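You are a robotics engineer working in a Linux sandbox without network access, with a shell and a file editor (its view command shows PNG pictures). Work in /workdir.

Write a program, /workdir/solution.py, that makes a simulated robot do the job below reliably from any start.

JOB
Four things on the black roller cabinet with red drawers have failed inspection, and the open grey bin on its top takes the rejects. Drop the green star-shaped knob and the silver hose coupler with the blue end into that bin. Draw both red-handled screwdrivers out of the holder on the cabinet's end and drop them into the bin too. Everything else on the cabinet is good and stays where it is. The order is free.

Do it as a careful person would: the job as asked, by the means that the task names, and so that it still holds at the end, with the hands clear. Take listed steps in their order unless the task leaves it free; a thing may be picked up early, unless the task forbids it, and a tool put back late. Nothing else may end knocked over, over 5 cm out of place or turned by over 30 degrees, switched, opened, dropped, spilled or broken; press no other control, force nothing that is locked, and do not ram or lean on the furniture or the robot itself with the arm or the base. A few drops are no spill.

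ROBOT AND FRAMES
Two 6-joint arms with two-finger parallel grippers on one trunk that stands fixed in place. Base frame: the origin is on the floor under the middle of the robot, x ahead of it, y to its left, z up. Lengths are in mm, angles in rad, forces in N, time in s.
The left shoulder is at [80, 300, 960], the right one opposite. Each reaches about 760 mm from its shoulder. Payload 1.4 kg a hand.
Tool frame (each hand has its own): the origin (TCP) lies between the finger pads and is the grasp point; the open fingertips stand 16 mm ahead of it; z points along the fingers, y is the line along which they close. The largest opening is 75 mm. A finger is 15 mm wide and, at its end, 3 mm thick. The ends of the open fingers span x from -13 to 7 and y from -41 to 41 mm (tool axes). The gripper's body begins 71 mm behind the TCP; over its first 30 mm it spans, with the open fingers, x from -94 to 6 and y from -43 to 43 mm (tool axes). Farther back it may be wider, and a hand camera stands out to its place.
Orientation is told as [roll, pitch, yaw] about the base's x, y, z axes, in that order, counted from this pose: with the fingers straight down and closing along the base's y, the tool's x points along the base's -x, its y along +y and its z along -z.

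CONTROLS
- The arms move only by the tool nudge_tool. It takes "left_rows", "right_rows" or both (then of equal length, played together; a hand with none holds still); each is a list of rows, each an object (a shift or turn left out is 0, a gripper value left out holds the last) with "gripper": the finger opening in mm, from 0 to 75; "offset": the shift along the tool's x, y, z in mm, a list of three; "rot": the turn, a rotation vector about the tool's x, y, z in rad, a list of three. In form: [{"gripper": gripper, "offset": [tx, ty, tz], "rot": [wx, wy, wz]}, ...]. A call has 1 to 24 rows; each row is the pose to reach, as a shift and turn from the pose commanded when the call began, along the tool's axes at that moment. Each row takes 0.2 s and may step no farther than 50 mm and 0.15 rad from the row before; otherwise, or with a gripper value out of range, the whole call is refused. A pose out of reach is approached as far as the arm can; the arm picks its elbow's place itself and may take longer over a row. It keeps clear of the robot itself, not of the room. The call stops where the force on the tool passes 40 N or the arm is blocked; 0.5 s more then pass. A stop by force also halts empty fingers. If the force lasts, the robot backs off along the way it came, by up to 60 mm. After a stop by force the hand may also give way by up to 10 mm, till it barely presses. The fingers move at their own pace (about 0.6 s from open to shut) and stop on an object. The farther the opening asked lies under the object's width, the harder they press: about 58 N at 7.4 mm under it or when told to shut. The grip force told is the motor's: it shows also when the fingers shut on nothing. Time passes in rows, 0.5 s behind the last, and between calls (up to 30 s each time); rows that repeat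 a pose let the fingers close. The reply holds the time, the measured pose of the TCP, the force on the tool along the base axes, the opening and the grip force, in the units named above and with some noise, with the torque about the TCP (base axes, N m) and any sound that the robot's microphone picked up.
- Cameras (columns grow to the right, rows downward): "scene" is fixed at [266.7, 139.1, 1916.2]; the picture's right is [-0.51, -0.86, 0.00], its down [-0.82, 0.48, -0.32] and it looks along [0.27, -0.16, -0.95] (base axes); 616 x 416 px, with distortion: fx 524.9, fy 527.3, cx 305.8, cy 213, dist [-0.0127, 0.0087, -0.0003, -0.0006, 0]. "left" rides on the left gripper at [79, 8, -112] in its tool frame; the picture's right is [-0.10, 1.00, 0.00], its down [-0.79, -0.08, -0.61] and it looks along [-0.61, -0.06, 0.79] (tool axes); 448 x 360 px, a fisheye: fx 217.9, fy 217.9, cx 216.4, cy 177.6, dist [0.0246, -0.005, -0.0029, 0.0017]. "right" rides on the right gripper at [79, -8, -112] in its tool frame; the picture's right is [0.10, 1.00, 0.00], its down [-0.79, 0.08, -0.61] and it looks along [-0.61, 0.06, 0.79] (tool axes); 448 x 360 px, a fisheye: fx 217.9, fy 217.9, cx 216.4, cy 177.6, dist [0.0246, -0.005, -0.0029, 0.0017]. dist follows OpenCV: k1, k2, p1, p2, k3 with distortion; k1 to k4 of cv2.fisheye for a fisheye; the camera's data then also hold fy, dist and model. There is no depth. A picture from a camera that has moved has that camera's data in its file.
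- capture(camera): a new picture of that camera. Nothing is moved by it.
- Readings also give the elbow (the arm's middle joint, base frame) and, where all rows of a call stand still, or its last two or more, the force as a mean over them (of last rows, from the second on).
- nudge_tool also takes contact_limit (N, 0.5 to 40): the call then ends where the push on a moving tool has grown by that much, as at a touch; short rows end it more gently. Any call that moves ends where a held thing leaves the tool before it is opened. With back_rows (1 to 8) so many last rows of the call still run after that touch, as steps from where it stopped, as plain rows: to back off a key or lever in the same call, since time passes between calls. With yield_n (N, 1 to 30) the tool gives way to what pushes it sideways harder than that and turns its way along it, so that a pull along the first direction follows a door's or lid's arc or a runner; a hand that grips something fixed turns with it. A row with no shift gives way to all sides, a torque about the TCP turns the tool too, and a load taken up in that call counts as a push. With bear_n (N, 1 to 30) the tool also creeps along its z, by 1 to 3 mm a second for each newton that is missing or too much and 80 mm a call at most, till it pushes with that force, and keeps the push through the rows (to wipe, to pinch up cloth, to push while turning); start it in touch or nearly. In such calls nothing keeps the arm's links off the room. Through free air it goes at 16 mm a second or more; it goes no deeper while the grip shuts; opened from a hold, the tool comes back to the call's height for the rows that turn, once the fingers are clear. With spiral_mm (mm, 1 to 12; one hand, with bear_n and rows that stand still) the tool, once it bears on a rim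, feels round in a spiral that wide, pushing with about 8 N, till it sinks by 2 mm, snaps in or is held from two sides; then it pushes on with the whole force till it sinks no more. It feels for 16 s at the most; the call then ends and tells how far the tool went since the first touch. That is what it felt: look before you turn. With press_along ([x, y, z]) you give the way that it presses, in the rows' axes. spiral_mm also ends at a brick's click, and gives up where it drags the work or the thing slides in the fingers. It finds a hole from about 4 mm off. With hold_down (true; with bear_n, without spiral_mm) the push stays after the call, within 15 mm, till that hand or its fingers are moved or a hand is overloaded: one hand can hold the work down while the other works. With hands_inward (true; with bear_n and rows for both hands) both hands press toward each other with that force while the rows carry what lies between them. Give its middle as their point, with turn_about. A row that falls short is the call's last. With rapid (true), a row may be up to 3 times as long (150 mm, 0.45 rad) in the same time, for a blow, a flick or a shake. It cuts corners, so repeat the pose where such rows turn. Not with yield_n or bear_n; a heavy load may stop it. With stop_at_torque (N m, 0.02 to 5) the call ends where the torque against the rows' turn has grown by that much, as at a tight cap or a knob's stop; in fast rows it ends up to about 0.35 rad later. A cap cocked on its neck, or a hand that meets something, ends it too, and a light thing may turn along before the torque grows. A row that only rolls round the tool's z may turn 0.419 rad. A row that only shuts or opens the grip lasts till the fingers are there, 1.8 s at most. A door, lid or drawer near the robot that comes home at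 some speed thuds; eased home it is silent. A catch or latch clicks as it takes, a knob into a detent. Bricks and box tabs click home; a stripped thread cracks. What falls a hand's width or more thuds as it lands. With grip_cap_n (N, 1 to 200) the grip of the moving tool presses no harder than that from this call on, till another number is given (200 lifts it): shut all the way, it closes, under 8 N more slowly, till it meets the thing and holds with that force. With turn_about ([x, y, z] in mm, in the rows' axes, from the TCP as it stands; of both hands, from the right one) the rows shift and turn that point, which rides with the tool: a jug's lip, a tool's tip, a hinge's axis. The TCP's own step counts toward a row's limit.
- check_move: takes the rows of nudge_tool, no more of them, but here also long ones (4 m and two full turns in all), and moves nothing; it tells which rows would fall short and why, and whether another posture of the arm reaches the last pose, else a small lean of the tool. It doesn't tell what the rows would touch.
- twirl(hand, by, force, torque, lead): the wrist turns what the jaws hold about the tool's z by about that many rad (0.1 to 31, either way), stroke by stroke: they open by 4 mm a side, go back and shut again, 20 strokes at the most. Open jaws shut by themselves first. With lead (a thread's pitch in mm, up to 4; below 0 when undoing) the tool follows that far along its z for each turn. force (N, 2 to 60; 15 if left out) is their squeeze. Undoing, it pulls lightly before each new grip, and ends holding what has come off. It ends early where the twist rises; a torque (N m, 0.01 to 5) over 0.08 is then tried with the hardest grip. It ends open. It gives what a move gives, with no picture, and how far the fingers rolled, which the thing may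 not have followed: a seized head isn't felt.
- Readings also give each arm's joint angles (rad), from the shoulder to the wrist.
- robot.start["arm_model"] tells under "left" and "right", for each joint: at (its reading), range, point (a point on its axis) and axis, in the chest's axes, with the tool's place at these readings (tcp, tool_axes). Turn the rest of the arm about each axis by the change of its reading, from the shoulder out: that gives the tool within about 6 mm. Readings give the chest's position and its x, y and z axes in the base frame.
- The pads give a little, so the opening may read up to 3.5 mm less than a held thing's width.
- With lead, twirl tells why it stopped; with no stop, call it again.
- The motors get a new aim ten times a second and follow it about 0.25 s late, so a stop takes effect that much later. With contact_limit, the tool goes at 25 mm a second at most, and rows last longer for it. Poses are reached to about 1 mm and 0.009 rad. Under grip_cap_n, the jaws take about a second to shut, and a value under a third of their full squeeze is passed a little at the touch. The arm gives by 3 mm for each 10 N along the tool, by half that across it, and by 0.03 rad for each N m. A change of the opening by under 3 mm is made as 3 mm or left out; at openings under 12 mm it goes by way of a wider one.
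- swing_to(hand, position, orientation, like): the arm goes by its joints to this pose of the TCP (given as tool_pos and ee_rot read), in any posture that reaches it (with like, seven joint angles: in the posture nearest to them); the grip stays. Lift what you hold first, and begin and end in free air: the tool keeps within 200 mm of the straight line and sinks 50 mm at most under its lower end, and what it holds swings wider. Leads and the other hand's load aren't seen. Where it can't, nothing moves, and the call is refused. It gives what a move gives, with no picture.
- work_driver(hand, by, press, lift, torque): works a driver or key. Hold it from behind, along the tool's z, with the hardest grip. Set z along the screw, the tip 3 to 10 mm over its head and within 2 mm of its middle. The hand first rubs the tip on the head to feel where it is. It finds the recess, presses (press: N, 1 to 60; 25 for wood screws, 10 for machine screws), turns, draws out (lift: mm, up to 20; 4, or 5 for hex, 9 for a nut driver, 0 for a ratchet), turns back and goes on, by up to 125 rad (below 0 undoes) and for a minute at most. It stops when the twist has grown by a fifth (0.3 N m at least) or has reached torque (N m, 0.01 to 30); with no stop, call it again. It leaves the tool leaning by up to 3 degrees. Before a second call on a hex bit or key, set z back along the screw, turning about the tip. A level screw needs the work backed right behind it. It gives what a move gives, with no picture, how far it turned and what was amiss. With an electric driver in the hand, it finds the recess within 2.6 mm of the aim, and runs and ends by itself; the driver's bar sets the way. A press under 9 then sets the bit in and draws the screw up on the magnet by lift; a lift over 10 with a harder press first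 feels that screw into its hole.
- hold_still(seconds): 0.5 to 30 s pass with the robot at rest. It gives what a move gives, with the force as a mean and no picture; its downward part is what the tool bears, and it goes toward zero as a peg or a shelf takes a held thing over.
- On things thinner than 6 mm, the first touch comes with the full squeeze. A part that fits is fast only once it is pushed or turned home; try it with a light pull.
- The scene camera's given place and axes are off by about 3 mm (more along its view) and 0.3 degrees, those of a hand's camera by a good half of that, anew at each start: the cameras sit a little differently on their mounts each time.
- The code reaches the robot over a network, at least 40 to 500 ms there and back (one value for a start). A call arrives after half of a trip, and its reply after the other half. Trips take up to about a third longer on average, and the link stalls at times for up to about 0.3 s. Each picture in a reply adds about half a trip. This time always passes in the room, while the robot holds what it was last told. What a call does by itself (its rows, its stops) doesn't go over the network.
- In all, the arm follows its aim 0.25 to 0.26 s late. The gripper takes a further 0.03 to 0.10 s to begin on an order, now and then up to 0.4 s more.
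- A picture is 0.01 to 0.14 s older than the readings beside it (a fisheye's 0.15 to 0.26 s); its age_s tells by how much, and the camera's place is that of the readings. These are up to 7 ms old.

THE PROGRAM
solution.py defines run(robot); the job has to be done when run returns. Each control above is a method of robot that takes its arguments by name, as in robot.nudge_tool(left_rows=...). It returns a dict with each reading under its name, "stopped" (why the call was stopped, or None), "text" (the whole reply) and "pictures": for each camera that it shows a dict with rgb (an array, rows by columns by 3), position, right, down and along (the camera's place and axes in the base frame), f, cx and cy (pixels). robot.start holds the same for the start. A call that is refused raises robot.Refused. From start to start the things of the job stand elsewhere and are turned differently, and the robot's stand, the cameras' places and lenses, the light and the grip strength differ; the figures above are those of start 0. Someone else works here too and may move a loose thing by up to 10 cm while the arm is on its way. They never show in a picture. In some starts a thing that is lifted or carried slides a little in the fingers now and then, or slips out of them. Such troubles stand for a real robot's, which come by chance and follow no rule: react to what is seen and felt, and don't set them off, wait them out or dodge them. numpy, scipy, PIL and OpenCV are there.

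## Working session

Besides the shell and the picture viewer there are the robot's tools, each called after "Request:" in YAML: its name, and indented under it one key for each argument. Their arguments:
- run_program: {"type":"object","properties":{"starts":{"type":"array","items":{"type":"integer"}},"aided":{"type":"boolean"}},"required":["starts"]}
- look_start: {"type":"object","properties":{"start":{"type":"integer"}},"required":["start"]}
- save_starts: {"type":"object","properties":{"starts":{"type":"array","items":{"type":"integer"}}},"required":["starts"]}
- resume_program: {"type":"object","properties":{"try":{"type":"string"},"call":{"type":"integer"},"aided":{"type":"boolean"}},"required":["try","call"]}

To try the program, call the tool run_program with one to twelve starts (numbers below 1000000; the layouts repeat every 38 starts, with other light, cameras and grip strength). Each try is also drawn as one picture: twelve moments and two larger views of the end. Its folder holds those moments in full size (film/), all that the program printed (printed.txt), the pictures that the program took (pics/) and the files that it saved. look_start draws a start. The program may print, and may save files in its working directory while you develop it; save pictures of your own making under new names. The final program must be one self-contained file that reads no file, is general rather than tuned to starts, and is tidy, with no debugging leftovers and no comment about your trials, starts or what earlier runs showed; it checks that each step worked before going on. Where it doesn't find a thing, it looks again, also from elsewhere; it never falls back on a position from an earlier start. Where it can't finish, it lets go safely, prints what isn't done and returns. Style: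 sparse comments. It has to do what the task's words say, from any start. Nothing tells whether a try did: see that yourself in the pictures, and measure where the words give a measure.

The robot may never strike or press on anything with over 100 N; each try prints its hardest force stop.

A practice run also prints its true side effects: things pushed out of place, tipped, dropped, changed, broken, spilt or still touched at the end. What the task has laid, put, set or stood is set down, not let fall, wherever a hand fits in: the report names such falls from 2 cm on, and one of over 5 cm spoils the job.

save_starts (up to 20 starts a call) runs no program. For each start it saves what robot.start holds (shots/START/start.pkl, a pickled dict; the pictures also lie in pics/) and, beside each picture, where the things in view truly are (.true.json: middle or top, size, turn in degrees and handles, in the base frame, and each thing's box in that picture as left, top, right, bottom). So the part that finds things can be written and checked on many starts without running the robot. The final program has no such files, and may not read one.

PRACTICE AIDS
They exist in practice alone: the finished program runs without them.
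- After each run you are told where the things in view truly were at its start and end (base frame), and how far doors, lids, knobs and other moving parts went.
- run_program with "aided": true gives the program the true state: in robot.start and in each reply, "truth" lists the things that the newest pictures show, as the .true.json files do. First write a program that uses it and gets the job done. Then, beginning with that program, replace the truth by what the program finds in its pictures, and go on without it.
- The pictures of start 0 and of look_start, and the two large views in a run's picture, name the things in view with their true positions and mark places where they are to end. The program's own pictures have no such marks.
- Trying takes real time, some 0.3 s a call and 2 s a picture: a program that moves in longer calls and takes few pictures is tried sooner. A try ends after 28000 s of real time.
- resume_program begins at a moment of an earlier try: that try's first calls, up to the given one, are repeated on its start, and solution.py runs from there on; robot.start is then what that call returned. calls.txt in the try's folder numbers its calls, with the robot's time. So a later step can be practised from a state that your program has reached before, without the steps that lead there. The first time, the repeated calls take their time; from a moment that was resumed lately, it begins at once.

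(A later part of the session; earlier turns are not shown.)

```bash
cd /workdir/dev && wc -l p*.py && cat p1.py p2.py
```

```text
  303 p1.py
  231 p2.py
  212 p3.py
  183 p3b.py
  167 p4.py
  247 p5.py
 1343 total
"""Drop the star knob, the hose coupler and both screwdrivers into the grey bin.

Lengths are in mm, angles in rad, places in the robot's base frame.
"""
from dataclasses import dataclass, field, replace

import cv2
import numpy as np
from scipy.optimize import least_squares, minimize
from scipy.spatial.transform import Rotation

# ---------------------------------------------------------------- geometry

UP = np.array([0.0, 0.0, 1.0])


def turn(axis, angle):
    """Rotation matrices about coordinate axis 0, 1 or 2."""
    angle = np.asarray(angle, float)
    i, j = (axis + 1) % 3, (axis + 2) % 3
    m = np.zeros(angle.shape + (3, 3))
    m[..., axis, axis] = 1
    m[..., i, i] = m[..., j, j] = np.cos(angle)
    m[..., j, i] = np.sin(angle)
    m[..., i, j] = -m[..., j, i]
    return m


def unit(v):
    v = np.asarray(v, float)
    return v / np.maximum(np.linalg.norm(v, axis=-1, keepdims=True), 1e-9)


def apply(rot, v):
    return np.einsum("...ij,...j->...i", rot, v)


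def inverse(rot):
    return np.swapaxes(rot, -1, -2)


def angle_between(a, b):
    return np.arccos(np.clip((np.sum(a * b, (-1, -2)) - 1) / 2, -1, 1))


def frame_along(z):
    """Frames whose z axis is the given direction."""
    z = unit(z)
    return turn(2, np.arctan2(z[..., 1], z[..., 0])) @ turn(1, np.arccos(np.clip(z[..., 2], -1, 1)))


def grid(*axes):
    return [g.ravel() for g in np.meshgrid(*axes, indexing="ij")]


# ---------------------------------------------------------------- the robot

HANDS = ("left", "right")
BASE = {"left": np.array([60.0, 300.0, 960.0]), "right": np.array([60.0, -300.0, 960.0])}
SHOULDER, UPPER_ARM, FOREARM, FOREARM_BEND, WRIST = 20.0, 264.0, 252.2, 0.2404, 74.1
WRIST_TO_TCP = np.array([44.0, 0.0, 166.2])
JOINT_MIN = np.array([-2.0, -1.2, 0.45, -1.536, -1.42, -2.059])
JOINT_MAX = np.array([2.0, 2.0, 2.9, 1.536, 1.42, 2.059])
FINGERS_DOWN = np.diag([-1.0, 1.0, -1.0])
CAMERA = np.array([79.0, 0.0, -112.0])
FULL_OPEN = 75.0
# Rows of z, lowest x and thickness of a finger; its straight edge lies at x = 6.
FINGER = np.array([[16, -8, 3], [8, -15, 6], [0, -22, 9], [-12, -34, 13], [-25, -48, 18],
                   [-38, -66, 23], [-50, -96, 29], [-68, -96, 29]], float)


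def other(hand):
    return HANDS[hand == "left"]


def forward(hand, q):
    """TCP, tool axes and the arm's (shoulder, elbow, wrist, tool root, wrist motor side)."""
    swing = turn(2, q[..., 0])

    def link(angle):
        return apply(swing, np.stack([np.sin(angle), 0 * angle, np.cos(angle)], -1))

    pitch = q[..., 1] + q[..., 2] + q[..., 3]
    shoulder = BASE[hand] + SHOULDER * swing[..., 0]
    elbow = shoulder + UPPER_ARM * link(q[..., 1])
    wrist = elbow + FOREARM * link(q[..., 1] + q[..., 2] - FOREARM_BEND)
    root = wrist + WRIST * link(pitch)
    rot = swing @ turn(1, pitch) @ turn(0, q[..., 4]) @ turn(2, q[..., 5])
    return root + rot @ WRIST_TO_TCP, rot, (shoulder, elbow, wrist, root, link(pitch - np.pi / 2))


def joint_room(q):
    return np.minimum(q - JOINT_MIN, JOINT_MAX - q).min(-1)


def solve(hand, pos, rot):
    """Joint angles for tool poses; a pose out of reach has negative joint_room."""
    root = pos - rot @ WRIST_TO_TCP - BASE[hand]
    swing = np.arctan2(root[..., 1], root[..., 0])
    m = turn(2, -swing) @ rot
    pitch = (np.arctan2(m[..., 0, 2], m[..., 2, 2]) + 1) % (2 * np.pi) - 1
    out = np.hypot(root[..., 0], root[..., 1]) - SHOULDER - WRIST * np.sin(pitch)
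    up = root[..., 2] - WRIST * np.cos(pitch)
    bend = np.arccos(np.clip((out ** 2 + up ** 2 - UPPER_ARM ** 2 - FOREARM ** 2)
                             / (2 * UPPER_ARM * FOREARM), -1, 1))
    lean = np.arctan2(out, up) - np.arctan2(FOREARM * np.sin(bend), UPPER_ARM + FOREARM * np.cos(bend))
    elbow = bend + FOREARM_BEND
    return np.stack([swing, lean, elbow, pitch - lean - elbow, -np.arcsin(np.clip(m[..., 1, 2], -1, 1)),
                     np.arctan2(m[..., 1, 0], m[..., 1, 1])], -1)


def hand_balls(opening, fine=True):
    """Balls (x, y, z, radius) in the tool frame that outline the hand."""
    balls = []
    for side in (-1, 1):
        for z, low, thick in FINGER if fine else FINGER[[0, 2, 4, 6]]:
            count = int((6 - low) / (12 if fine else 30)) + 2
            for k, x in enumerate(np.linspace(low, 6, count)):
                if fine:
                    balls.append((x, side * (opening / 2 + thick), z, 0))
                    if k in (0, count - 1) or z > -30:
                        balls.append((x, side * opening / 2, z, 0))
                else:
                    balls.append((x, side * (opening + thick) / 2, z, thick / 2))
    step = 5 if fine else 3
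    for x, y in zip(*grid(np.linspace(-84, -4, step), np.linspace(-36, 36, step))):
        balls.append((x, y, -80, 15))
    balls += [(-44, 0, z, 36) for z in (-108, -140, -170)]
    balls += [(x, 0, -122, 14) for x in (5, 25, 45, 65)] + [(87, 0, -121, 28)]
    return np.array(balls, float)


def hand_pieces(opening):
    """Convex pieces, in the tool frame, that hide the view of the hand's own camera."""
    fingers = [[(x, side * y, z) for z, low, thick in FINGER for x in (low, 7) for y in (opening / 2 - 2, opening / 2 + thick + 2)]
               for side in (-1, 1)]
    return [np.array(finger) for finger in fingers] + [np.stack(grid((-96, 8), (-60, 0, 60), (-66, -100)), -1)]


def arm_balls(hand, q, balls):
    """Centres and radii, in the base frame, of the given tool-frame balls and of the arm's links."""
    pos, rot, (shoulder, elbow, wrist, root, motor) = forward(hand, q)
    links = [root + 60 * motor, wrist + 15 * motor, elbow, (shoulder + elbow) / 2]
    links += [wrist + f * (elbow - wrist) for f in (0.25, 0.5, 0.75)]
    centres = np.concatenate([balls[:, :3] @ inverse(rot) + pos[..., None, :], np.stack(links, -2)], -2)
    return centres, np.r_[balls[:, 3], 48, 52, 60, 50, 48, 52, 56]


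# ---------------------------------------------------------------- the things

TRAY_Z, RIM_Z = 900.0, 930.0
# Cabinet frame: x from the middle of the holder's end along the top, y across it.
CABINET_LENGTH, CABINET_HALF, END_RIM, SIDE_RIM = 752.0, 237.0, 26.0, 33.0
POCKET_OUT, POCKET_STEP, SEATED_Z = 18.0, 35.0, 985.0
RACK_X, RACK_TOP = 550.0, 1080.0
# Bin frame: x across, y from the low front to the back.
BIN_X, BIN_Y, BIN_WALL, BIN_LIP, BIN_SLOPE_Y = 75.0, 115.0, 3.0, 4.0, -68.0
BIN_FLOOR, BIN_FRONT, BIN_TOP = TRAY_Z + 3, TRAY_Z + 50, TRAY_Z + 100
KNOB_POINTS, KNOB_TIP, KNOB_VALLEY, KNOB_HALF = 7, 28.0, 17.0, 10.0
# Rows of place along the axis and radius. A screwdriver's origin is its handle's thickest part.
HANDLE = np.array([[-75, 11], [-50, 11], [-15, 15], [0, 15.5], [15, 15], [29, 11]], float)
DRIVER_TIP, DRIVER_CAP, CAP_RADIUS = -185.0, 35.0, 8.5
COUPLER_HALF, COUPLER_RADIUS, COUPLER_BLUE = 32.0, 17.5, 18.0
WANTED = {"screwdriver": 2, "coupler": 1, "knob": 1}
WIDTH = {"screwdriver": 31.0, "coupler": 34.0, "knob": 52.0}
HEAP = {"screwdriver": 31.0, "coupler": 60.0, "knob": 31.0}
# The area of a thing's colour, seen from above.
FACE = {"screwdriver": 2700.0, "coupler": 1000.0, "knob": 1500.0}


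@dataclass(eq=False)
class Thing:
    kind: str
    pos: np.ndarray
    rot: np.ndarray

    @property
    def axis(self):
        return self.rot[:, 2]

    def at(self, points):
        return np.asarray(points, float) @ self.rot.T + self.pos

    def local(self, points):
        return (points - self.pos) @ self.rot

    def moved(self, pos, rot):
        """The same thing, given in a frame that has this pose."""
        return replace(self, pos=rot @ self.pos + pos, rot=rot @ self.rot)

    def seen_from(self, pos, rot):
        return self.moved(-rot.T @ pos, rot.T)

    def nudged(self, twist):
        """The same thing, shifted and turned about its origin."""
        return replace(self, pos=self.pos + twist[:3], rot=cv2.Rodrigues(np.array(twist[3:], float))[0] @ self.rot)

    def cylinders(self):
        """Rows of lower end, upper end and radius."""
        return {"knob": [(-KNOB_HALF, KNOB_HALF, KNOB_TIP)],
                "coupler": [(-COUPLER_HALF, COUPLER_HALF, COUPLER_RADIUS)],
                "screwdriver": [(HANDLE[0, 0], DRIVER_CAP, 15.5), (DRIVER_TIP, HANDLE[0, 0], 4)]}[self.kind]

    def balls(self):
        if self.kind == "knob":
            a = np.arange(KNOB_POINTS) * 2 * np.pi / KNOB_POINTS
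            rows = np.c_[19 * np.cos(a), 19 * np.sin(a), 0 * a, 0 * a + 11]
        elif self.kind == "coupler":
            rows = np.array([(0, 0, z, 19.0) for z in (-16, 0, 16)])
        else:
            rows = np.array([(0, 0, z, r) for z, r in ((24, 12), (8, 15.5), (-10, 15.5), (-30, 13.5), (-50, 12), (-66, 12))]
                            + [(0, 0, z, 4) for z in np.linspace(-86, DRIVER_TIP + 3, 9)])
        return np.c_[self.at(rows[:, :3]), rows[:, 3]]


def on_tray(kind, x, y, yaw):
    return Thing(kind, np.array([x, y, 0.0]), turn(2, yaw))


def box_distance(x, y, z, box):
    x0, x1, y0, y1, top = box
    dx, dy, dz = np.maximum(x0 - x, x - x1), np.maximum(y0 - y, y - y1), z - top
    inside = np.minimum(np.maximum(np.maximum(dx, dy), dz), 0)
    return np.sqrt(np.maximum(dx, 0) ** 2 + np.maximum(dy, 0) ** 2 + np.maximum(dz, 0) ** 2) + inside


@dataclass
class World:
    """What the hands have to keep clear of."""
    cabinet: Thing = None
    bin: Thing = None
    holder_y: float = 0.0
    things: list = field(default_factory=list)
    clutter: list = field(default_factory=list)
    bin_level: float = BIN_FLOOR
    idle_arm: tuple = None
    floor_slack: float = 0.0

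    def boxes(self):
        """Pairs of a frame and the boxes (x0, x1, y0, y1, top) that stand in it."""
        half, length = CABINET_HALF, CABINET_LENGTH
        yield on_tray("robot", 0, 0, 0), [(-200, 125, -430, 430, 900)]
        if self.cabinet:
            yield self.cabinet, [
                (0, length, -half, half, TRAY_Z - self.floor_slack), (0, END_RIM, -half, half, RIM_Z),
                (0, length, -half, SIDE_RIM - half, RIM_Z), (0, length, half - SIDE_RIM, half, RIM_Z),
                (0, length, -half - 50, half + 50, TRAY_Z - 50), (RACK_X, length, -half, half, RACK_TOP),
                (-40, 0, self.holder_y - 39, self.holder_y + 39, RIM_Z)] + self.clutter
        if self.bin:
            x, y, wall = BIN_X, BIN_Y, BIN_WALL
            yield self.bin, [
                (-x - 5, wall - x, 18 - y, y, BIN_TOP), (x - wall, x + 5, 18 - y, y, BIN_TOP),
                (-x, wall - x, -y, y, BIN_FRONT + 20), (x - wall, x, -y, y, BIN_FRONT + 20),
                (-x, x, y - wall, y, BIN_TOP), (-x, x, -y, wall - y, BIN_FRONT), (-x, x, -y, y, self.bin_level)]

    def distance(self, points):
        shape = points.shape[:-1]
        points = np.ascontiguousarray(points.reshape(-1, 3).T, np.float32)

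        def within(frame):
            return frame.rot.T.astype(np.float32) @ (points - frame.pos.astype(np.float32)[:, None])

        d = np.full(points.shape[1], 1000, np.float32)
        for frame, boxes in self.boxes():
            local = within(frame)
            for box in boxes:
                np.minimum(d, box_distance(*local, np.float32(box)), out=d)
        for thing in self.things:
            x, y, z = within(thing)
            off = np.sqrt(x * x + y * y)
            for low, high, radius in thing.cylinders():
                a, b = off - radius, np.maximum(low - z, z - high)
                gap = np.sqrt(np.maximum(a, 0) ** 2 + np.maximum(b, 0) ** 2) + np.minimum(np.maximum(a, b), 0)
                np.minimum(d, gap, out=d)
        if self.idle_arm:
            pos, rot, (shoulder, elbow, wrist, root, _) = forward(*self.idle_arm)
            for a, b, radius in ((shoulder - 80 * UP, shoulder, 75), (shoulder, elbow, 65), (elbow, wrist, 70),
                                 (root, pos + rot @ [-35, 0, -55], 95), (root, pos + rot @ CAMERA, 45)):
                x, y, z = within(Thing("link", a, frame_along(b - a)))
                z = z - np.clip(z, 0, float(np.linalg.norm(b - a)))
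                np.minimum(d, np.sqrt(x * x + y * y + z * z) - radius, out=d)
        return d.reshape(shape)

    def clearance(self, hand, q, balls):
        centres, radii = arm_balls(hand, q, balls)
        return (self.distance(centres) - radii).min(-1)

    def without(self, thing):
        return replace(self, things=[t for t in self.things if t is not thing])

    def in_holder(self, thing):
        x, y, _ = self.cabinet.local(thing.pos)
        return thing.kind == "screwdriver" and thing.axis[2] > 0.9 and x < 10 and abs(y - self.holder_y) < 50

    def off_tray(self, points):
        """How far points lie outside the tray, seen from above (negative inside)."""
        x, y, _ = np.moveaxis(self.cabinet.local(points), -1, 0)
        return np.maximum(np.maximum(END_RIM - x, x - CABINET_LENGTH), np.abs(y) - CABINET_HALF + SIDE_RIM)

    def off_bin(self, points):
        x, y, _ = np.moveaxis(self.bin.local(points), -1, 0)
        return np.maximum(np.abs(x) - BIN_X, np.abs(y) - BIN_Y) + BIN_WALL


# ---------------------------------------------------------------- planning

JOINT_ROOM = 0.08
DRAW_OUT = 156.0
LOOKING_OPEN = 16.0


@dataclass
class Reach:
    """A tool pose with the straight way into it, the straight way out and the opening on the way."""
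    hand: str
    pos: np.ndarray
    rot: np.ndarray
    entry: np.ndarray
    exit: np.ndarray
    opening: float
    score: float


def line_joints(hand, pos, rot, offset, count):
    steps = np.linspace(0, 1, count)[:, None]
    return solve(hand, pos[..., None, :] + steps * offset[..., None, :], rot[..., None, :, :])


def best_first(bound, exact, wanted, batch=60, batches=25):
    """Indices and scores of the best candidates, given an upper bound on each costly exact score."""
    order = np.argsort(-bound)
    order = order[np.isfinite(bound[order])][:batch * batches]
    found = []
    for start in range(0, len(order), batch):
        chunk = order[start:start + batch]
        if len(found) >= wanted and found[wanted - 1][1] >= bound[chunk[0]]:
            break
        found += [pair for pair in zip(chunk, exact(chunk)) if np.isfinite(pair[1])]
        found.sort(key=lambda pair: -pair[1])
    return found[:wanted]


def tightness(gap, least, ample):
    """A cost that is zero for an ample gap and infinite below the least one."""
    return np.where(gap < least, np.inf, (np.maximum(ample - gap, 0) / (ample - least)) ** 2)


def grasp_poses(world, thing):
    """Poses that close across the thing's axis, each with its pitch and a cost of its own."""
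    spins, pitches, shallows = np.radians(np.arange(0, 360, 6)), np.radians(np.arange(-42, 180, 6)), (0, 6)
    body = thing.rot if thing.kind == "screwdriver" or thing.axis[2] > -0.5 else thing.rot @ turn(0, np.pi)
    upright = body[2, 2] > 0.7
    if thing.kind == "knob":
        spins, pitches, shallows = np.arange(2 * KNOB_POINTS) * np.pi / KNOB_POINTS, np.radians(np.arange(45, 126, 5)), (0,)
    elif thing.kind == "coupler" and upright:
        shallows = (0, 6, 12)
    spin, pitch, shallow = grid(spins, pitches, shallows)
    rot = body @ turn(2, spin + np.pi / 2) @ turn(1, np.pi / 2 + pitch)
    if thing.kind == "knob":
        pos = thing.pos - rot @ [-1, 0, 9]
    elif thing.kind == "coupler" and upright:
        pos = thing.pos - rot @ [-3, 0, 0] + (10 + shallow[:, None]) * UP
    else:
        pos = thing.pos - rot @ [-4, 0, -2] - shallow[:, None] * rot[:, :, 2]
    cost = 0.8 * shallow
    if world.in_holder(thing):
        return pos, rot, pitch, np.where((pitch > 0.1) & (pitch < 2.2), cost, np.inf)
    tips = np.array([(x, y, 16) for x in (-8, 6) for y in (-38, 38)]) @ inverse(rot) + pos[:, None]
    pos[:, 2] += np.maximum(TRAY_Z + 3.5 - tips[..., 2].min(1), 0)
    cost = cost + 25 * (1 + rot[:, 2, 2]) + 60 * rot[:, 2, 1] ** 2
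    return pos, rot, pitch, np.where((rot[:, 2, 2] < -0.4) & (np.abs(rot[:, 2, 1]) < 0.45), cost, np.inf)


def plan_grasps(world, hand, thing, least=4.0):
    """The best grasp for each pitch, best first."""
    pos, rot, pitch, cost = grasp_poses(world, thing)
    holder = world.in_holder(thing)
    opening = min(WIDTH[thing.kind] + (24 if holder else 30), FULL_OPEN)
    if holder:
        entry, exit_ = -65 * rot[:, :, 2], np.tile(DRAW_OUT * UP, (len(pos), 1))
    else:
        upward = UP - rot[:, 2, 1:2] * rot[:, :, 1]
        entry, exit_ = 65 * unit(2 * upward - rot[:, :, 2]), 75 * unit(2 * UP - rot[:, :, 2])
    q_in, q_out = line_joints(hand, pos, rot, entry, 7), line_joints(hand, pos, rot, exit_, 5)
    room = np.minimum(joint_room(q_in).min(1), joint_room(q_out).min(1))
    bound = -cost - 8 * tightness(room, JOINT_ROOM, 0.25)
    near = replace(world, floor_slack=12)
    rest = near.without(thing)
    target = World(things=[thing])
    wide, shut = hand_balls(opening), hand_balls(WIDTH[thing.kind])

    def exact(i):
        gap = np.minimum(rest.clearance(hand, q_in[i], wide).min(1), rest.clearance(hand, q_out[i], shut).min(1))
        gap = np.minimum(gap, target.clearance(hand, q_in[i], wide).min(1) + 5)
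        return bound[i] - 30 * tightness(gap, least, 15)

    grasps = []
    for value in np.unique(pitch[np.isfinite(bound)]):
        for i, score in best_first(np.where(pitch == value, bound, -np.inf), exact, 1, batch=12):
            grasps.append(Reach(hand, pos[i], rot[i], entry[i], exit_[i], opening, score))
    return sorted(grasps, key=lambda g: -g.score)


def driver_drops(world, held):
    """Tool poses that hold a screwdriver over a diagonal of the bin, its tip toward a corner."""
    sx, sy, slant, slope, rise, spin = grid((-1, 1), (-1, 1), np.radians([26, 30]), np.radians(np.arange(0, 61, 6)),
                                            (0, 15, 30, 50, 75), np.radians(np.arange(0, 360, 10)))
    flat = np.stack([-sx * np.sin(slant), -sy * np.cos(slant), 0 * sx], -1) @ world.bin.rot.T
    axis = flat * np.cos(slope)[:, None] + np.sin(slope)[:, None] * UP
    tip = world.bin.at(np.stack([sx * (BIN_X - 21), sy * (BIN_Y - 20), BIN_FLOOR + 18 + rise], -1))
    centre = tip - DRIVER_TIP * axis
    rot = frame_along(axis) @ turn(2, spin) @ held.rot.T
    fall = centre[:, 2] - 30 * axis[:, 2] - BIN_FLOOR - 15
    # A finger under the handle would steer its fall.
    cost = 0.3 * fall + 0.15 * rise + 25 * rot[:, 2, 1] ** 4 + 3 * (sy > 0) + 25 * np.maximum(slope - 0.6, 0)
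    return centre - rot @ held.pos, rot, cost


def small_drops(world, hand, held):
    """Tool poses that hold a small thing low in the bin, away from its low front."""
    x, y, rise, tilt, heading, roll = grid((-34, 0, 34), (-50, -10, 30, 70), (0, 12, 25, 40, 60, 80), np.radians([0, 15, 30, 45, 60]),
                                           np.radians([-40, 0, 40]), np.radians(np.arange(-100, 101, 25)))
    centre = world.bin.at(np.stack([x, y, 0 * x], -1))
    outward = np.arctan2(centre[:, 1] - BASE[hand][1], centre[:, 0] - BASE[hand][0])
    rot = turn(2, outward + heading) @ turn(1, np.pi - tilt) @ turn(2, roll + heading)
    balls = held.balls()
    below = (rot[:, 2] @ (balls[:, :3] - held.pos).T - balls[:, 3]).min(1)
    centre[:, 2] = world.bin_level + 9 - below + rise
    cost = 0.4 * rise + 0.04 * (70 - y) + 0.04 * np.abs(x) + 25 * rot[:, 2, 1] ** 2 + 4 * tilt
    return centre - rot @ held.pos, rot, cost


def plan_drops(world, hand, held, least=6.0):
    """The best way, if there is any, to let go of a thing (given in the tool frame) inside the bin."""
    driver = held.kind == "screwdriver"
    pos, rot, cost = driver_drops(world, held) if driver else small_drops(world, hand, held)
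    keep = joint_room(solve(hand, pos, rot)) > JOINT_ROOM
    pos, rot, cost = (np.repeat(a[keep], 2, 0) for a in (pos, rot, cost))
    opening = min(WIDTH[held.kind] + (24 if driver else 18), FULL_OPEN)
    wide, load = hand_balls(opening), held.balls()
    outline = np.r_[hand_balls(opening, fine=False), load]
    lowest = (pos[:, 2:] + rot[:, 2] @ outline[:, :3].T - outline[:, 3]).min(1)
    way = unit(UP - (np.arange(len(pos)) % 2)[:, None] * rot[:, :, 2])
    entry = way * (np.maximum(BIN_TOP + 25 - lowest, 30) / way[:, 2])[:, None]
    q = line_joints(hand, pos, rot, entry, 6)
    bound = -cost - 8 * tightness(joint_room(q).min(1), JOINT_ROOM, 0.25)
    empty = replace(world, bin_level=BIN_FLOOR)

    def exact(i):
        score = np.full(len(i), -np.inf)
        fits = world.clearance(hand, q[i, 0], wide) >= least
        i = i[fits]
        gap = np.minimum(world.clearance(hand, q[i], wide), empty.clearance(hand, q[i], load) + 3).min(1)
        score[fits] = bound[i] - 25 * tightness(gap, least, 18)
        return score

    return [Reach(hand, pos[i], rot[i], entry[i], entry[i], opening, score)
            for i, score in best_first(bound, exact, 1, batches=60)]


def plan_transfers(world, thing, least=4.0):
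    """Grasps of either hand that leave a good way to let go in the bin, best first."""
    ranked = []
    for hand in HANDS:
        grasps = plan_grasps(world, hand, thing, least)
        for grasp in grasps[:12 if thing.kind == "screwdriver" else 2]:
            drops = plan_drops(world.without(thing), hand, thing.seen_from(grasp.pos, grasp.rot))
            if drops:
                ranked.append((grasp.score + drops[0].score, grasp, drops[0]))
    return sorted(ranked, key=lambda entry: -entry[0])


def plan_path(world, hand, start, goal, opening, held=None):
    """A smooth, clear path of joint angles, or None. A held thing is kept over the tray where it can be."""
    load = held.balls() if held else np.zeros((0, 4))
    coarse, fine = np.r_[hand_balls(opening, fine=False), load], np.r_[hand_balls(opening), load]
    least = min(12.0, world.clearance(hand, np.array([start, goal]), fine).min() - 2)
    rng = np.random.default_rng(0)

    def paths(bends, count):
        t = np.linspace(0, 1, count)[:, None]
        return start + t * (goal - start) + np.sin(np.pi * t * [1, 2, 3]) @ bends

    def cost(q):
        centres, radii = arm_balls(hand, q, coarse)
        gap = (world.distance(centres) - radii).min(-1)
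        lowest = (centres[..., 2] - radii).min(-1)
        pos, rot, _ = forward(hand, q)
        step = np.linalg.norm(np.diff(pos, axis=1), axis=-1) + 150 * np.linalg.norm(np.diff(q, axis=1), axis=-1)
        price = 1 + (np.maximum(40 - gap, 0) / 12) ** 2 + np.maximum(BIN_TOP + 25 - lowest, 0) / 40
        if held:
            carried = pos + rot @ held.pos
            price += np.maximum(world.off_tray(carried) + 50, 0) / 12 + np.maximum(lowest - BIN_TOP - 60, 0) / 80
        price += np.maximum(least + 4 - gap, 0) * 20 + np.maximum(0.05 - joint_room(q), 0) * 400
        return ((price[:, 1:] + price[:, :-1]) / 2 * (step + step.mean(1, keepdims=True)) / 2).sum(1)

    for width in (1.0, 1.0, 2.0, 3.0):
        best, mean = np.zeros((3, 6)), np.zeros((3, 6))
        spread = width * np.outer([1, 0.5, 0.25], [0.15, 0.2, 0.2, 0.25, 0.25, 0.25])
        for _ in range(9):
            bends = np.concatenate([[best, mean], mean + spread * rng.standard_normal((90, 3, 6))])
            elite = bends[np.argsort(cost(paths(bends, 24)))[:12]]
            best, mean, spread = elite[0], elite.mean(0), 0.3 * spread + 0.7 * elite.std(0)
        q = paths(best, 120)
        in_range = joint_room(q).min() >= min(0, joint_room(start) - 0.02)
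        if in_range and world.clearance(hand, q, fine).min() >= least:
            return q
    return None


def plan_views(world, hand, points, distance, lean, start):
    """Joint angles from which the hand's camera sees the points past its fingers, best first.

    lean is the wished direction from the points to the camera.
    """
    heading, height, scale, off, roll = grid(np.radians(np.arange(0, 360, 20)), np.radians([30, 42, 54, 66, 78, 89]),
                                             (0.85, 1, 1.2), (0.25, 0.4), np.radians(np.arange(0, 360, 20)))
    back = np.stack([np.cos(heading) * np.cos(height), np.sin(heading) * np.cos(height), np.sin(height)], -1)
    rot = frame_along(-back) @ turn(2, roll) @ turn(1, off)
    eye = np.mean(points, 0) + (distance * scale)[:, None] * back
    q = solve(hand, eye - rot @ CAMERA, rot)
    x, y, z = np.moveaxis((points - eye[:, None]) @ rot, -1, 0)
    down, aside = np.arctan2(-x, z), np.abs(y) / np.hypot(x, z)
    hidden = (down < 0) | (aside > 1) | (down > 0.45 + 0.8 * np.maximum(aside - 0.15, 0))
    bound = (-20 * np.arccos(np.clip(back @ unit(lean), -1, 1)) - 15 * np.abs(scale - 1) - 25 * hidden.mean(1)
             - 3 * np.linalg.norm(q - start, axis=-1) - 3 * tightness(joint_room(q), JOINT_ROOM, 0.25))
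    balls = hand_balls(FULL_OPEN, fine=False)

    def exact(i):
        centres, radii = arm_balls(hand, q[i], balls)
        gap = np.minimum(world.distance(centres), centres[..., 2] - BIN_TOP) - radii
        return bound[i] - 8 * tightness(gap.min(-1), 30, 55)

    return [q[i] for i, _ in best_first(bound, exact, 3)]
```

```bash
cd /workdir/dev && cat p4.py p5.py
```

```text
# ---------------------------------------------------------------- moving

class Calibration:
    """The errors in what an arm reads, as its camera's sightings of known places reveal them."""
    # Joint offsets, a shift of the whole arm, and the shift and turn of the camera on its mount.
    SPREAD = np.r_[0.015, 0.015, 0.02, 0.03, 0.03, 0.035, 5, 5, 2, [1.5] * 3, [0.003] * 3]

    def __init__(self, hand):
        self.hand, self.errors, self.sightings = hand, np.zeros(15), []

    def actual(self, pos, rot):
        pos, rot, _ = forward(self.hand, solve(self.hand, pos, rot) + self.errors[:6])
        return pos + self.errors[6:9], rot

    def nominal(self, pos, rot):
        return forward(self.hand, solve(self.hand, pos - self.errors[6:9], rot) - self.errors[:6])[:2]

    def camera(self, pos, rot, eye):
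        """For a tool pose as read: the camera's place, and the turn that takes its rays from tool to base axes."""
        pos, rot = self.actual(pos, rot)
        return pos + apply(rot, eye + self.errors[9:12]), rot @ Rotation.from_rotvec(self.errors[12:]).as_matrix()

    def learn(self, sightings):
        """A sighting is the tool pose as read, the camera's place and ray in it, the place seen and its doubt."""
        if not sightings:
            return
        self.sightings += sightings
        pos, rot, eye, ray, place, doubt = map(np.array, zip(*self.sightings))

        def misses(scaled, tolerance):
            self.errors = scaled * self.SPREAD
            origin, turning = self.camera(pos, rot, eye)
            miss = np.cross(place - origin, apply(turning, ray)) / doubt[:, None]
            # A thing may have been moved, so a large miss counts for little.
            size = np.sum(miss ** 2, 1, keepdims=True) / tolerance ** 2 + 1e-9
            return np.r_[(miss * np.sqrt(np.log1p(size) / size)).ravel(), scaled]

        scaled = np.zeros(15)
        for tolerance in (10, 3):
            scaled = least_squares(misses, scaled, args=(tolerance,)).x
        self.errors = scaled * self.SPREAD


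class Rig:
    """The robot's controls and cameras, with poses in the base frame as the fixed camera sees it."""

    def __init__(self, robot):
        self.robot = robot
        self.readings = dict(robot.start)
        self.calibration = {hand: Calibration(hand) for hand in HANDS}
        self.aim = {hand: self.reading(hand) for hand in HANDS}

    def reading(self, hand):
        rot = Rotation.from_euler("xyz", self.readings[hand + "_ee_rot"]).as_matrix() @ FINGERS_DOWN
        return np.array(self.readings[hand + "_tool_pos"], float), rot

    def pose(self, hand):
        return self.calibration[hand].actual(*self.reading(hand))

    def miss(self, hand, pos):
        return np.linalg.norm(self.pose(hand)[0] - pos)

    def joints(self, hand):
        return solve(hand, *self.pose(hand))

    def opening(self, hand):
        return self.readings[hand + "_opening"]

    def holds(self, hand, kind):
        return self.readings[hand + "_finger_force"] > 8 and abs(self.opening(hand) - WIDTH[kind]) < 0.25 * WIDTH[kind]

    def capture(self, camera):
        reply = self.robot.capture(camera=camera)
        self.readings.update(reply)
        return View(reply["pictures"][camera])

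    def scene(self):
        view = self.capture("scene")
        cube = np.stack(grid(*[(-1, 1)] * 3), -1)
        for hand in HANDS:
            centres, radii = arm_balls(hand, self.joints(hand), hand_balls(self.opening(hand), fine=False))
            view.block(centres[:, None] + (0.8 * radii + 10)[:, None, None] * cube)
        return view

    def look(self, hand, marks=()):
        """A view from the hand's camera. The marks that show in it calibrate the arm."""
        view, calibration = self.capture(hand), self.calibration[hand]
        pos, rot = self.reading(hand)
        view.block(piece @ rot.T + pos for piece in hand_pieces(self.opening(hand)))
        eye, axes = (view.pos - pos) @ rot, view.axes @ rot

        def mount():
            view.pos, turning = calibration.camera(pos, rot, eye)
            view.axes = axes @ turning.T
            return turning

        turning, sightings = mount(), []
        for mark in marks:
            shift, quality = sight(view, mark)
            corners = coloured_corners(mark)
            if quality > 0.65 and view.exposes(corners + shift).mean() > 0.75:
                ray = unit(corners.mean(0) + shift - view.pos) @ turning
                sightings.append((pos, rot, eye, ray, corners.mean(0), 3.0 if mark.kind == "bin" else 1.5))
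        calibration.learn(sightings)
        mount()
        return view

    def send(self, hand, poses, opening=None, **options):
        """Play poses, as the arm reads them, as the rows of one call; True if it ran to its end."""
        pos0, rot0 = self.aim[hand]
        rows = [{"offset": ((pos - pos0) @ rot0).tolist(), "rot": Rotation.from_matrix(rot0.T @ rot).as_rotvec().tolist()}
                for pos, rot in poses]
        if opening is not None:
            rows[0]["gripper"] = float(opening)
        try:
            reply = self.robot.nudge_tool(**{hand + "_rows": rows}, **options)
        except self.robot.Refused as refusal:
            print(f"A move was refused: {refusal}")
            return False
        self.readings.update(reply)
        (pos, rot), (aim_pos, aim_rot) = self.reading(hand), poses[-1]
        lag = max(np.linalg.norm(pos - aim_pos), 250 * angle_between(rot, aim_rot))
        ended = reply["stopped"] or lag > (15 if "out of reach" in reply["text"] else 40)
        self.aim[hand] = (pos, rot) if ended else (aim_pos, aim_rot)
        return not ended

    def glide(self, hand, pos, rot, step, opening=None, **options):
        """Follow densely given poses, easing in and out, by about step mm a row."""
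        pos, rot, _ = forward(hand, np.clip(solve(hand, pos, rot), JOINT_MIN, JOINT_MAX))
        effort = np.maximum(np.linalg.norm(np.diff(pos, axis=0), axis=1) / step, angle_between(rot[1:], rot[:-1]) / 0.11)
        effort = np.r_[0, np.cumsum(effort + 1e-6)]
        calls = int(effort[-1] / 21) + 1
        share = effort[-1] / calls
        count = int(np.ceil(share)) + (2 if share > 2 else 0)
        pace = np.minimum(np.minimum(np.arange(count), np.arange(count)[::-1]) + 1, 3)
        for call in range(calls):
            marks = np.interp(share * (call + np.cumsum(pace) / pace.sum()), effort, np.arange(len(pos)))
            if not self.send(hand, [(pos[i], rot[i]) for i in np.rint(marks).astype(int)], opening, **options):
                return False
        return True

    def follow(self, hand, path, opening=None, step=34):
        """Go along a path of joint angles."""
        t = np.linspace(0, len(path) - 1, 1500)
        pos, rot, _ = forward(hand, np.stack([np.interp(t, np.arange(len(path)), column) for column in path.T], -1))
        return self.glide(hand, *self.calibration[hand].nominal(pos, rot), step, opening)

    def line(self, hand, pos, rot, step, opening=None, **options):
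        """Go straight to a pose, making up for what the arm now lags behind its aim."""
        pos, rot = self.calibration[hand].nominal(pos, rot)
        (now_pos, now_rot), (aim_pos, aim_rot) = self.reading(hand), self.aim[hand]
        t = np.linspace(0, 1, 300)[:, None]
        turning = Rotation.from_rotvec(t * Rotation.from_matrix(rot @ now_rot.T).as_rotvec()).as_matrix()
        return self.glide(hand, aim_pos + t * (pos - now_pos), turning @ aim_rot, step, opening, **options)

    def settle(self, hand, pos, rot, **options):
        """Make up for a larger miss only: the joints stick, so small corrections overshoot."""
        for _ in range(2):
            near = self.miss(hand, pos) < 3.5 and angle_between(self.pose(hand)[1], rot) < 0.03
            if near or not self.line(hand, pos, rot, 6, **options):
                return

    def grip(self, hand, opening):
        self.send(hand, [self.aim[hand]] * 4, opening)
        return self.opening(hand)


# ---------------------------------------------------------------- the job

PARK = {"left": np.array([0.55, -0.45, 1.75, 1.0, 0, 0]), "right": np.array([-0.55, -0.45, 1.75, 1.0, 0, 0])}
ROUNDS = 16
TOUCH = 25


class Job:
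    def __init__(self, robot):
        self.rig, self.world = Rig(robot), World()
        self.released, self.binned = dict.fromkeys(WANTED, 0), dict.fromkeys(WANTED, 0)
        self.failures = []

    def around(self, hand):
        return replace(self.world, idle_arm=(other(hand), self.rig.joints(other(hand))))

    def travel(self, hand, goal, opening=None, held=None):
        widest = max(opening or 0, self.rig.opening(hand))
        path = plan_path(self.around(hand), hand, self.rig.joints(hand), goal, widest, held)
        return path is not None and self.rig.follow(hand, path, opening)

    def park(self):
        for hand in sorted(HANDS, key=lambda h: -np.abs(self.rig.joints(h) - PARK[h]).max()):
            for _ in range(3):
                if np.abs(self.rig.joints(hand) - PARK[hand]).max() < 0.15 or self.travel(hand, PARK[hand]):
                    break
                pos, rot = self.rig.pose(hand)
                self.rig.line(hand, pos + 40 * unit(UP - rot[:, 2]), rot, 8, contact_limit=TOUCH)

    def rise(self):
        """Take the hands from their start, beside the cabinet, out of the fixed camera's way."""
        for hand in HANDS:
            pos, rot = self.rig.pose(hand)
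            if self.rig.line(hand, pos + 90 * UP, rot, 25):
                self.rig.follow(hand, np.linspace(self.rig.joints(hand), PARK[hand], 50))

    def view_from(self, hand, points, distance, lean, roll=None):
        start = self.rig.joints(hand)
        if roll is not None:
            start[5] = roll
        for goal in plan_views(self.around(hand), hand, np.array(points, float), distance, lean, start):
            if self.travel(hand, goal, LOOKING_OPEN):
                return self.rig.look(hand, landmarks(self.world) if self.world.bin else ())
        return None

    def views(self):
        """The fixed camera's view, then, for as long as more are asked for, each hand's from several places."""
        yield self.rig.scene()
        if self.world.cabinet:
            places = self.world.cabinet.at([(x, y, RIM_Z) for x, y in ((110, 110), (110, -110), (300, -110), (300, 110))])
        else:
            places = [(520, y, RIM_Z) for y in (200, 0, -200)]
        for hand in HANDS:
            for place in places:
                if view := self.view_from(hand, [place], 330, UP):
                    yield view
            self.park()
        yield self.rig.scene()

    def locate_cabinet(self):
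        found = next(filter(None, map(find_cabinet, self.views())), None)
        if found:
            self.world.cabinet, self.world.holder_y = found
        self.park()
        return found is not None

    def survey(self):
        """Find the bin, count what is in it and find what is not; False if the bin is nowhere."""
        world, found_bin = self.world, None
        loose = {kind: [] for kind in WANTED}
        for view in self.views():
            found_bin = found_bin or find_bin(view, world)
            if not found_bin:
                continue
            world.bin = found_bin
            for kind in WANTED:
                if len(loose[kind]) + self.binned[kind] < WANTED[kind]:
                    things, seen = find_loose(view, world, kind)
                    loose[kind] = max(loose[kind], things, key=len)
                    # One thing may hide another, so those let go in the bin count once their colour shows there.
                    seen = seen and max(seen, self.released[kind])
                    self.binned[kind] = min(max(seen, self.binned[kind]), WANTED[kind] - len(loose[kind]))
            world.things = sum(loose.values(), [])
            if len(world.things) + sum(self.binned.values()) >= sum(WANTED.values()):
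                break
        world.bin_level = BIN_FLOOR + max([0] + [HEAP[kind] for kind in WANTED if self.released[kind]])
        self.park()
        return found_bin is not None

    def calibrate(self):
        points = [coloured_corners(mark).mean(0) for mark in landmarks(self.world)]
        for hand in HANDS:
            homeward = unit((BASE[hand] - np.mean(points, 0)) * [1, 1, 0])
            for lean, roll in ((UP + 0.8 * homeward, 0), (UP, 2.5), (UP, -2.5)):
                self.view_from(hand, points, 350, lean, roll)
            self.park()

    def inspect(self, thing):
        """Measure from close by how a thing lies."""
        hand = min(HANDS, key=lambda h: np.linalg.norm(thing.pos - BASE[h]))
        place = coloured_corners(thing).mean(0)
        homeward = unit((BASE[hand] - place) * [1, 1, 0])
        leans = [UP] + [UP + turn(2, angle) @ homeward for angle in (1.5, -1.5)]
        views = [view for lean in leans if (view := self.view_from(hand, [place], 230, lean))]
        self.park()
        rest = self.world.without(thing).things
        views = [view for view in views if sight(view, thing)[1] > 0.1]
        if views:
            self.world.things = rest + [fit_any_pose(views, thing, rest)]

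    def choose(self):
        """The next thing and its grasp. The long screwdrivers go first, while the bin is empty."""
        for least in (4, 0, -4):
            options = []
            for thing in self.world.things:
                tried = [old for kind, old in self.failures if kind == thing.kind]
                for score, grasp, _ in plan_transfers(self.world, thing, least):
                    again = sum(np.linalg.norm(old.pos - grasp.pos) < 15 and angle_between(old.rot, grasp.rot) < 0.4 for old in tried)
                    options.append((score + 100 * (thing.kind == "screwdriver") - 15 * len(tried) - 20 * again, thing, grasp))
            if options:
                return max(options, key=lambda option: option[0])[1:]
        return None

    def close_in(self, reach, pos):
        """Feel along a reach's way in; True if the hand got there, or all but."""
        rig, hand = self.rig, reach.hand
        for goal, step in ((pos + 0.35 * reach.entry, 10), (pos, 5)):
            free = rig.line(hand, goal, reach.rot, step, contact_limit=TOUCH)
            if not free or (rig.pose(hand)[0] - goal) @ unit(reach.entry) > 16:
                break
        else:
            rig.settle(hand, pos, reach.rot, contact_limit=TOUCH)
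        return rig.miss(hand, pos) < 9

    def pick(self, thing, grasp):
        """Grip and lift a thing. Gives the thing in the tool frame, or None with the hand empty."""
        rig, hand = self.rig, grasp.hand
        if not self.travel(hand, solve(hand, grasp.pos + grasp.entry, grasp.rot), grasp.opening):
            return None
        shift, quality = sight(rig.look(hand, landmarks(self.world)), outline(self.world, thing))
        doubted = sum(np.linalg.norm(old.pos - grasp.pos) < 15 for _, old in self.failures) >= 2
        if quality > 0.22 and np.linalg.norm(shift) < 15:
            pos = grasp.pos + (shift @ grasp.rot[:, 1]) * grasp.rot[:, 1]
        elif doubted:
            pos = grasp.pos
        else:
            print(f"The {thing.kind} is not where it was.")
            return None
        rig.settle(hand, pos + grasp.entry, grasp.rot)
        if self.close_in(grasp, pos):
            rig.grip(hand, 0)
            if rig.holds(hand, thing.kind):
                lifted = rig.line(hand, pos + grasp.exit, grasp.rot, 16)
                if lifted and rig.miss(hand, pos + grasp.exit) > 7:
                    lifted = rig.line(hand, pos + grasp.exit, grasp.rot, 10)
                if not rig.holds(hand, thing.kind):
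                    print(f"The {thing.kind} slipped out while it was lifted.")
                    return None
                if lifted:
                    return thing.seen_from(grasp.pos, grasp.rot)
                self.put_back(grasp, pos)
                return None
            rig.grip(hand, grasp.opening)
        print(f"The {thing.kind} could not be gripped.")
        rig.line(hand, pos + grasp.entry, grasp.rot, 10, contact_limit=TOUCH)
        return None

    def put_back(self, grasp, pos):
        self.rig.line(grasp.hand, pos, grasp.rot, 8, contact_limit=TOUCH)
        self.rig.grip(grasp.hand, grasp.opening)
        self.rig.line(grasp.hand, pos + grasp.entry, grasp.rot, 10, contact_limit=TOUCH)

    def deliver(self, held, grasp):
        """Let go of the held thing in the bin, or else where it came from; True for the bin."""
        rig, hand = self.rig, grasp.hand
        for least in (6, 6, 6, 2, -2):
            for drop in plan_drops(self.around(hand), hand, held, least):
                if self.travel(hand, solve(hand, drop.pos + drop.entry, drop.rot), held=held) and self.release(held, drop):
                    return True
                if not rig.holds(hand, held.kind):
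                    print(f"The {held.kind} slipped out while it was carried.")
                    return False
        print(f"There is no way into the bin with the {held.kind}.")
        self.travel(hand, solve(hand, grasp.pos + grasp.exit, grasp.rot), held=held)
        self.put_back(grasp, grasp.pos)
        return False

    def release(self, held, drop):
        """From over the bin: lower the held thing, let go and come up again."""
        rig, hand, last = self.rig, drop.hand, self.world.bin
        self.world.bin = track_bin(rig.scene(), last)
        if self.world.bin is not last or not rig.holds(hand, held.kind):
            return False
        arrived = self.close_in(drop, drop.pos)
        inside = self.world.off_bin(held.moved(*rig.pose(hand)).balls()[:, :3]).max() < 0
        done = (arrived or inside and rig.miss(hand, drop.pos) < 25) and rig.holds(hand, held.kind)
        if done:
            rig.grip(hand, drop.opening)
            self.released[held.kind] += 1
        else:
            self.world.bin_level += 15
        rig.line(hand, drop.pos + drop.exit, drop.rot, 12)
        return done

    def work(self):
        self.rise()
        if not (self.locate_cabinet() and self.survey()):
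            print("The cabinet with its bin was not found.")
            return
        self.world.clutter = find_clutter(self.rig.scene(), self.world)
        self.calibrate()
        for _ in range(ROUNDS):
            if not self.survey() or not self.world.things:
                return
            troubled = {kind for kind, _ in self.failures}
            for thing in list(self.world.things):
                if not self.world.in_holder(thing) and (thing.axis[2] < 0.95 or thing.kind in troubled):
                    self.inspect(thing)
            if not (choice := self.choose()):
                print("What is left is out of the hands' reach.")
                return
            thing, grasp = choice
            held = self.pick(thing, grasp)
            if held:
                self.world = self.world.without(thing)
            if not (held and self.deliver(held, grasp)):
                self.failures.append((thing.kind, grasp))
            self.park()
        self.survey()

    def report(self):
        for kind, count in WANTED.items():
            outside = any(thing.kind == kind for thing in self.world.things)
            if self.binned[kind] == count:
                print(f"In the bin: {count} {kind}.")
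            elif self.released[kind] >= count and not outside:
                print(f"Let go in the bin and not found outside it, but its colour does not show there: {count} {kind}.")
            else:
                print(f"Not done: {count - self.binned[kind]} {kind} not in the bin.")


def run(robot):
    job = Job(robot)
    job.work()
    job.report()
```

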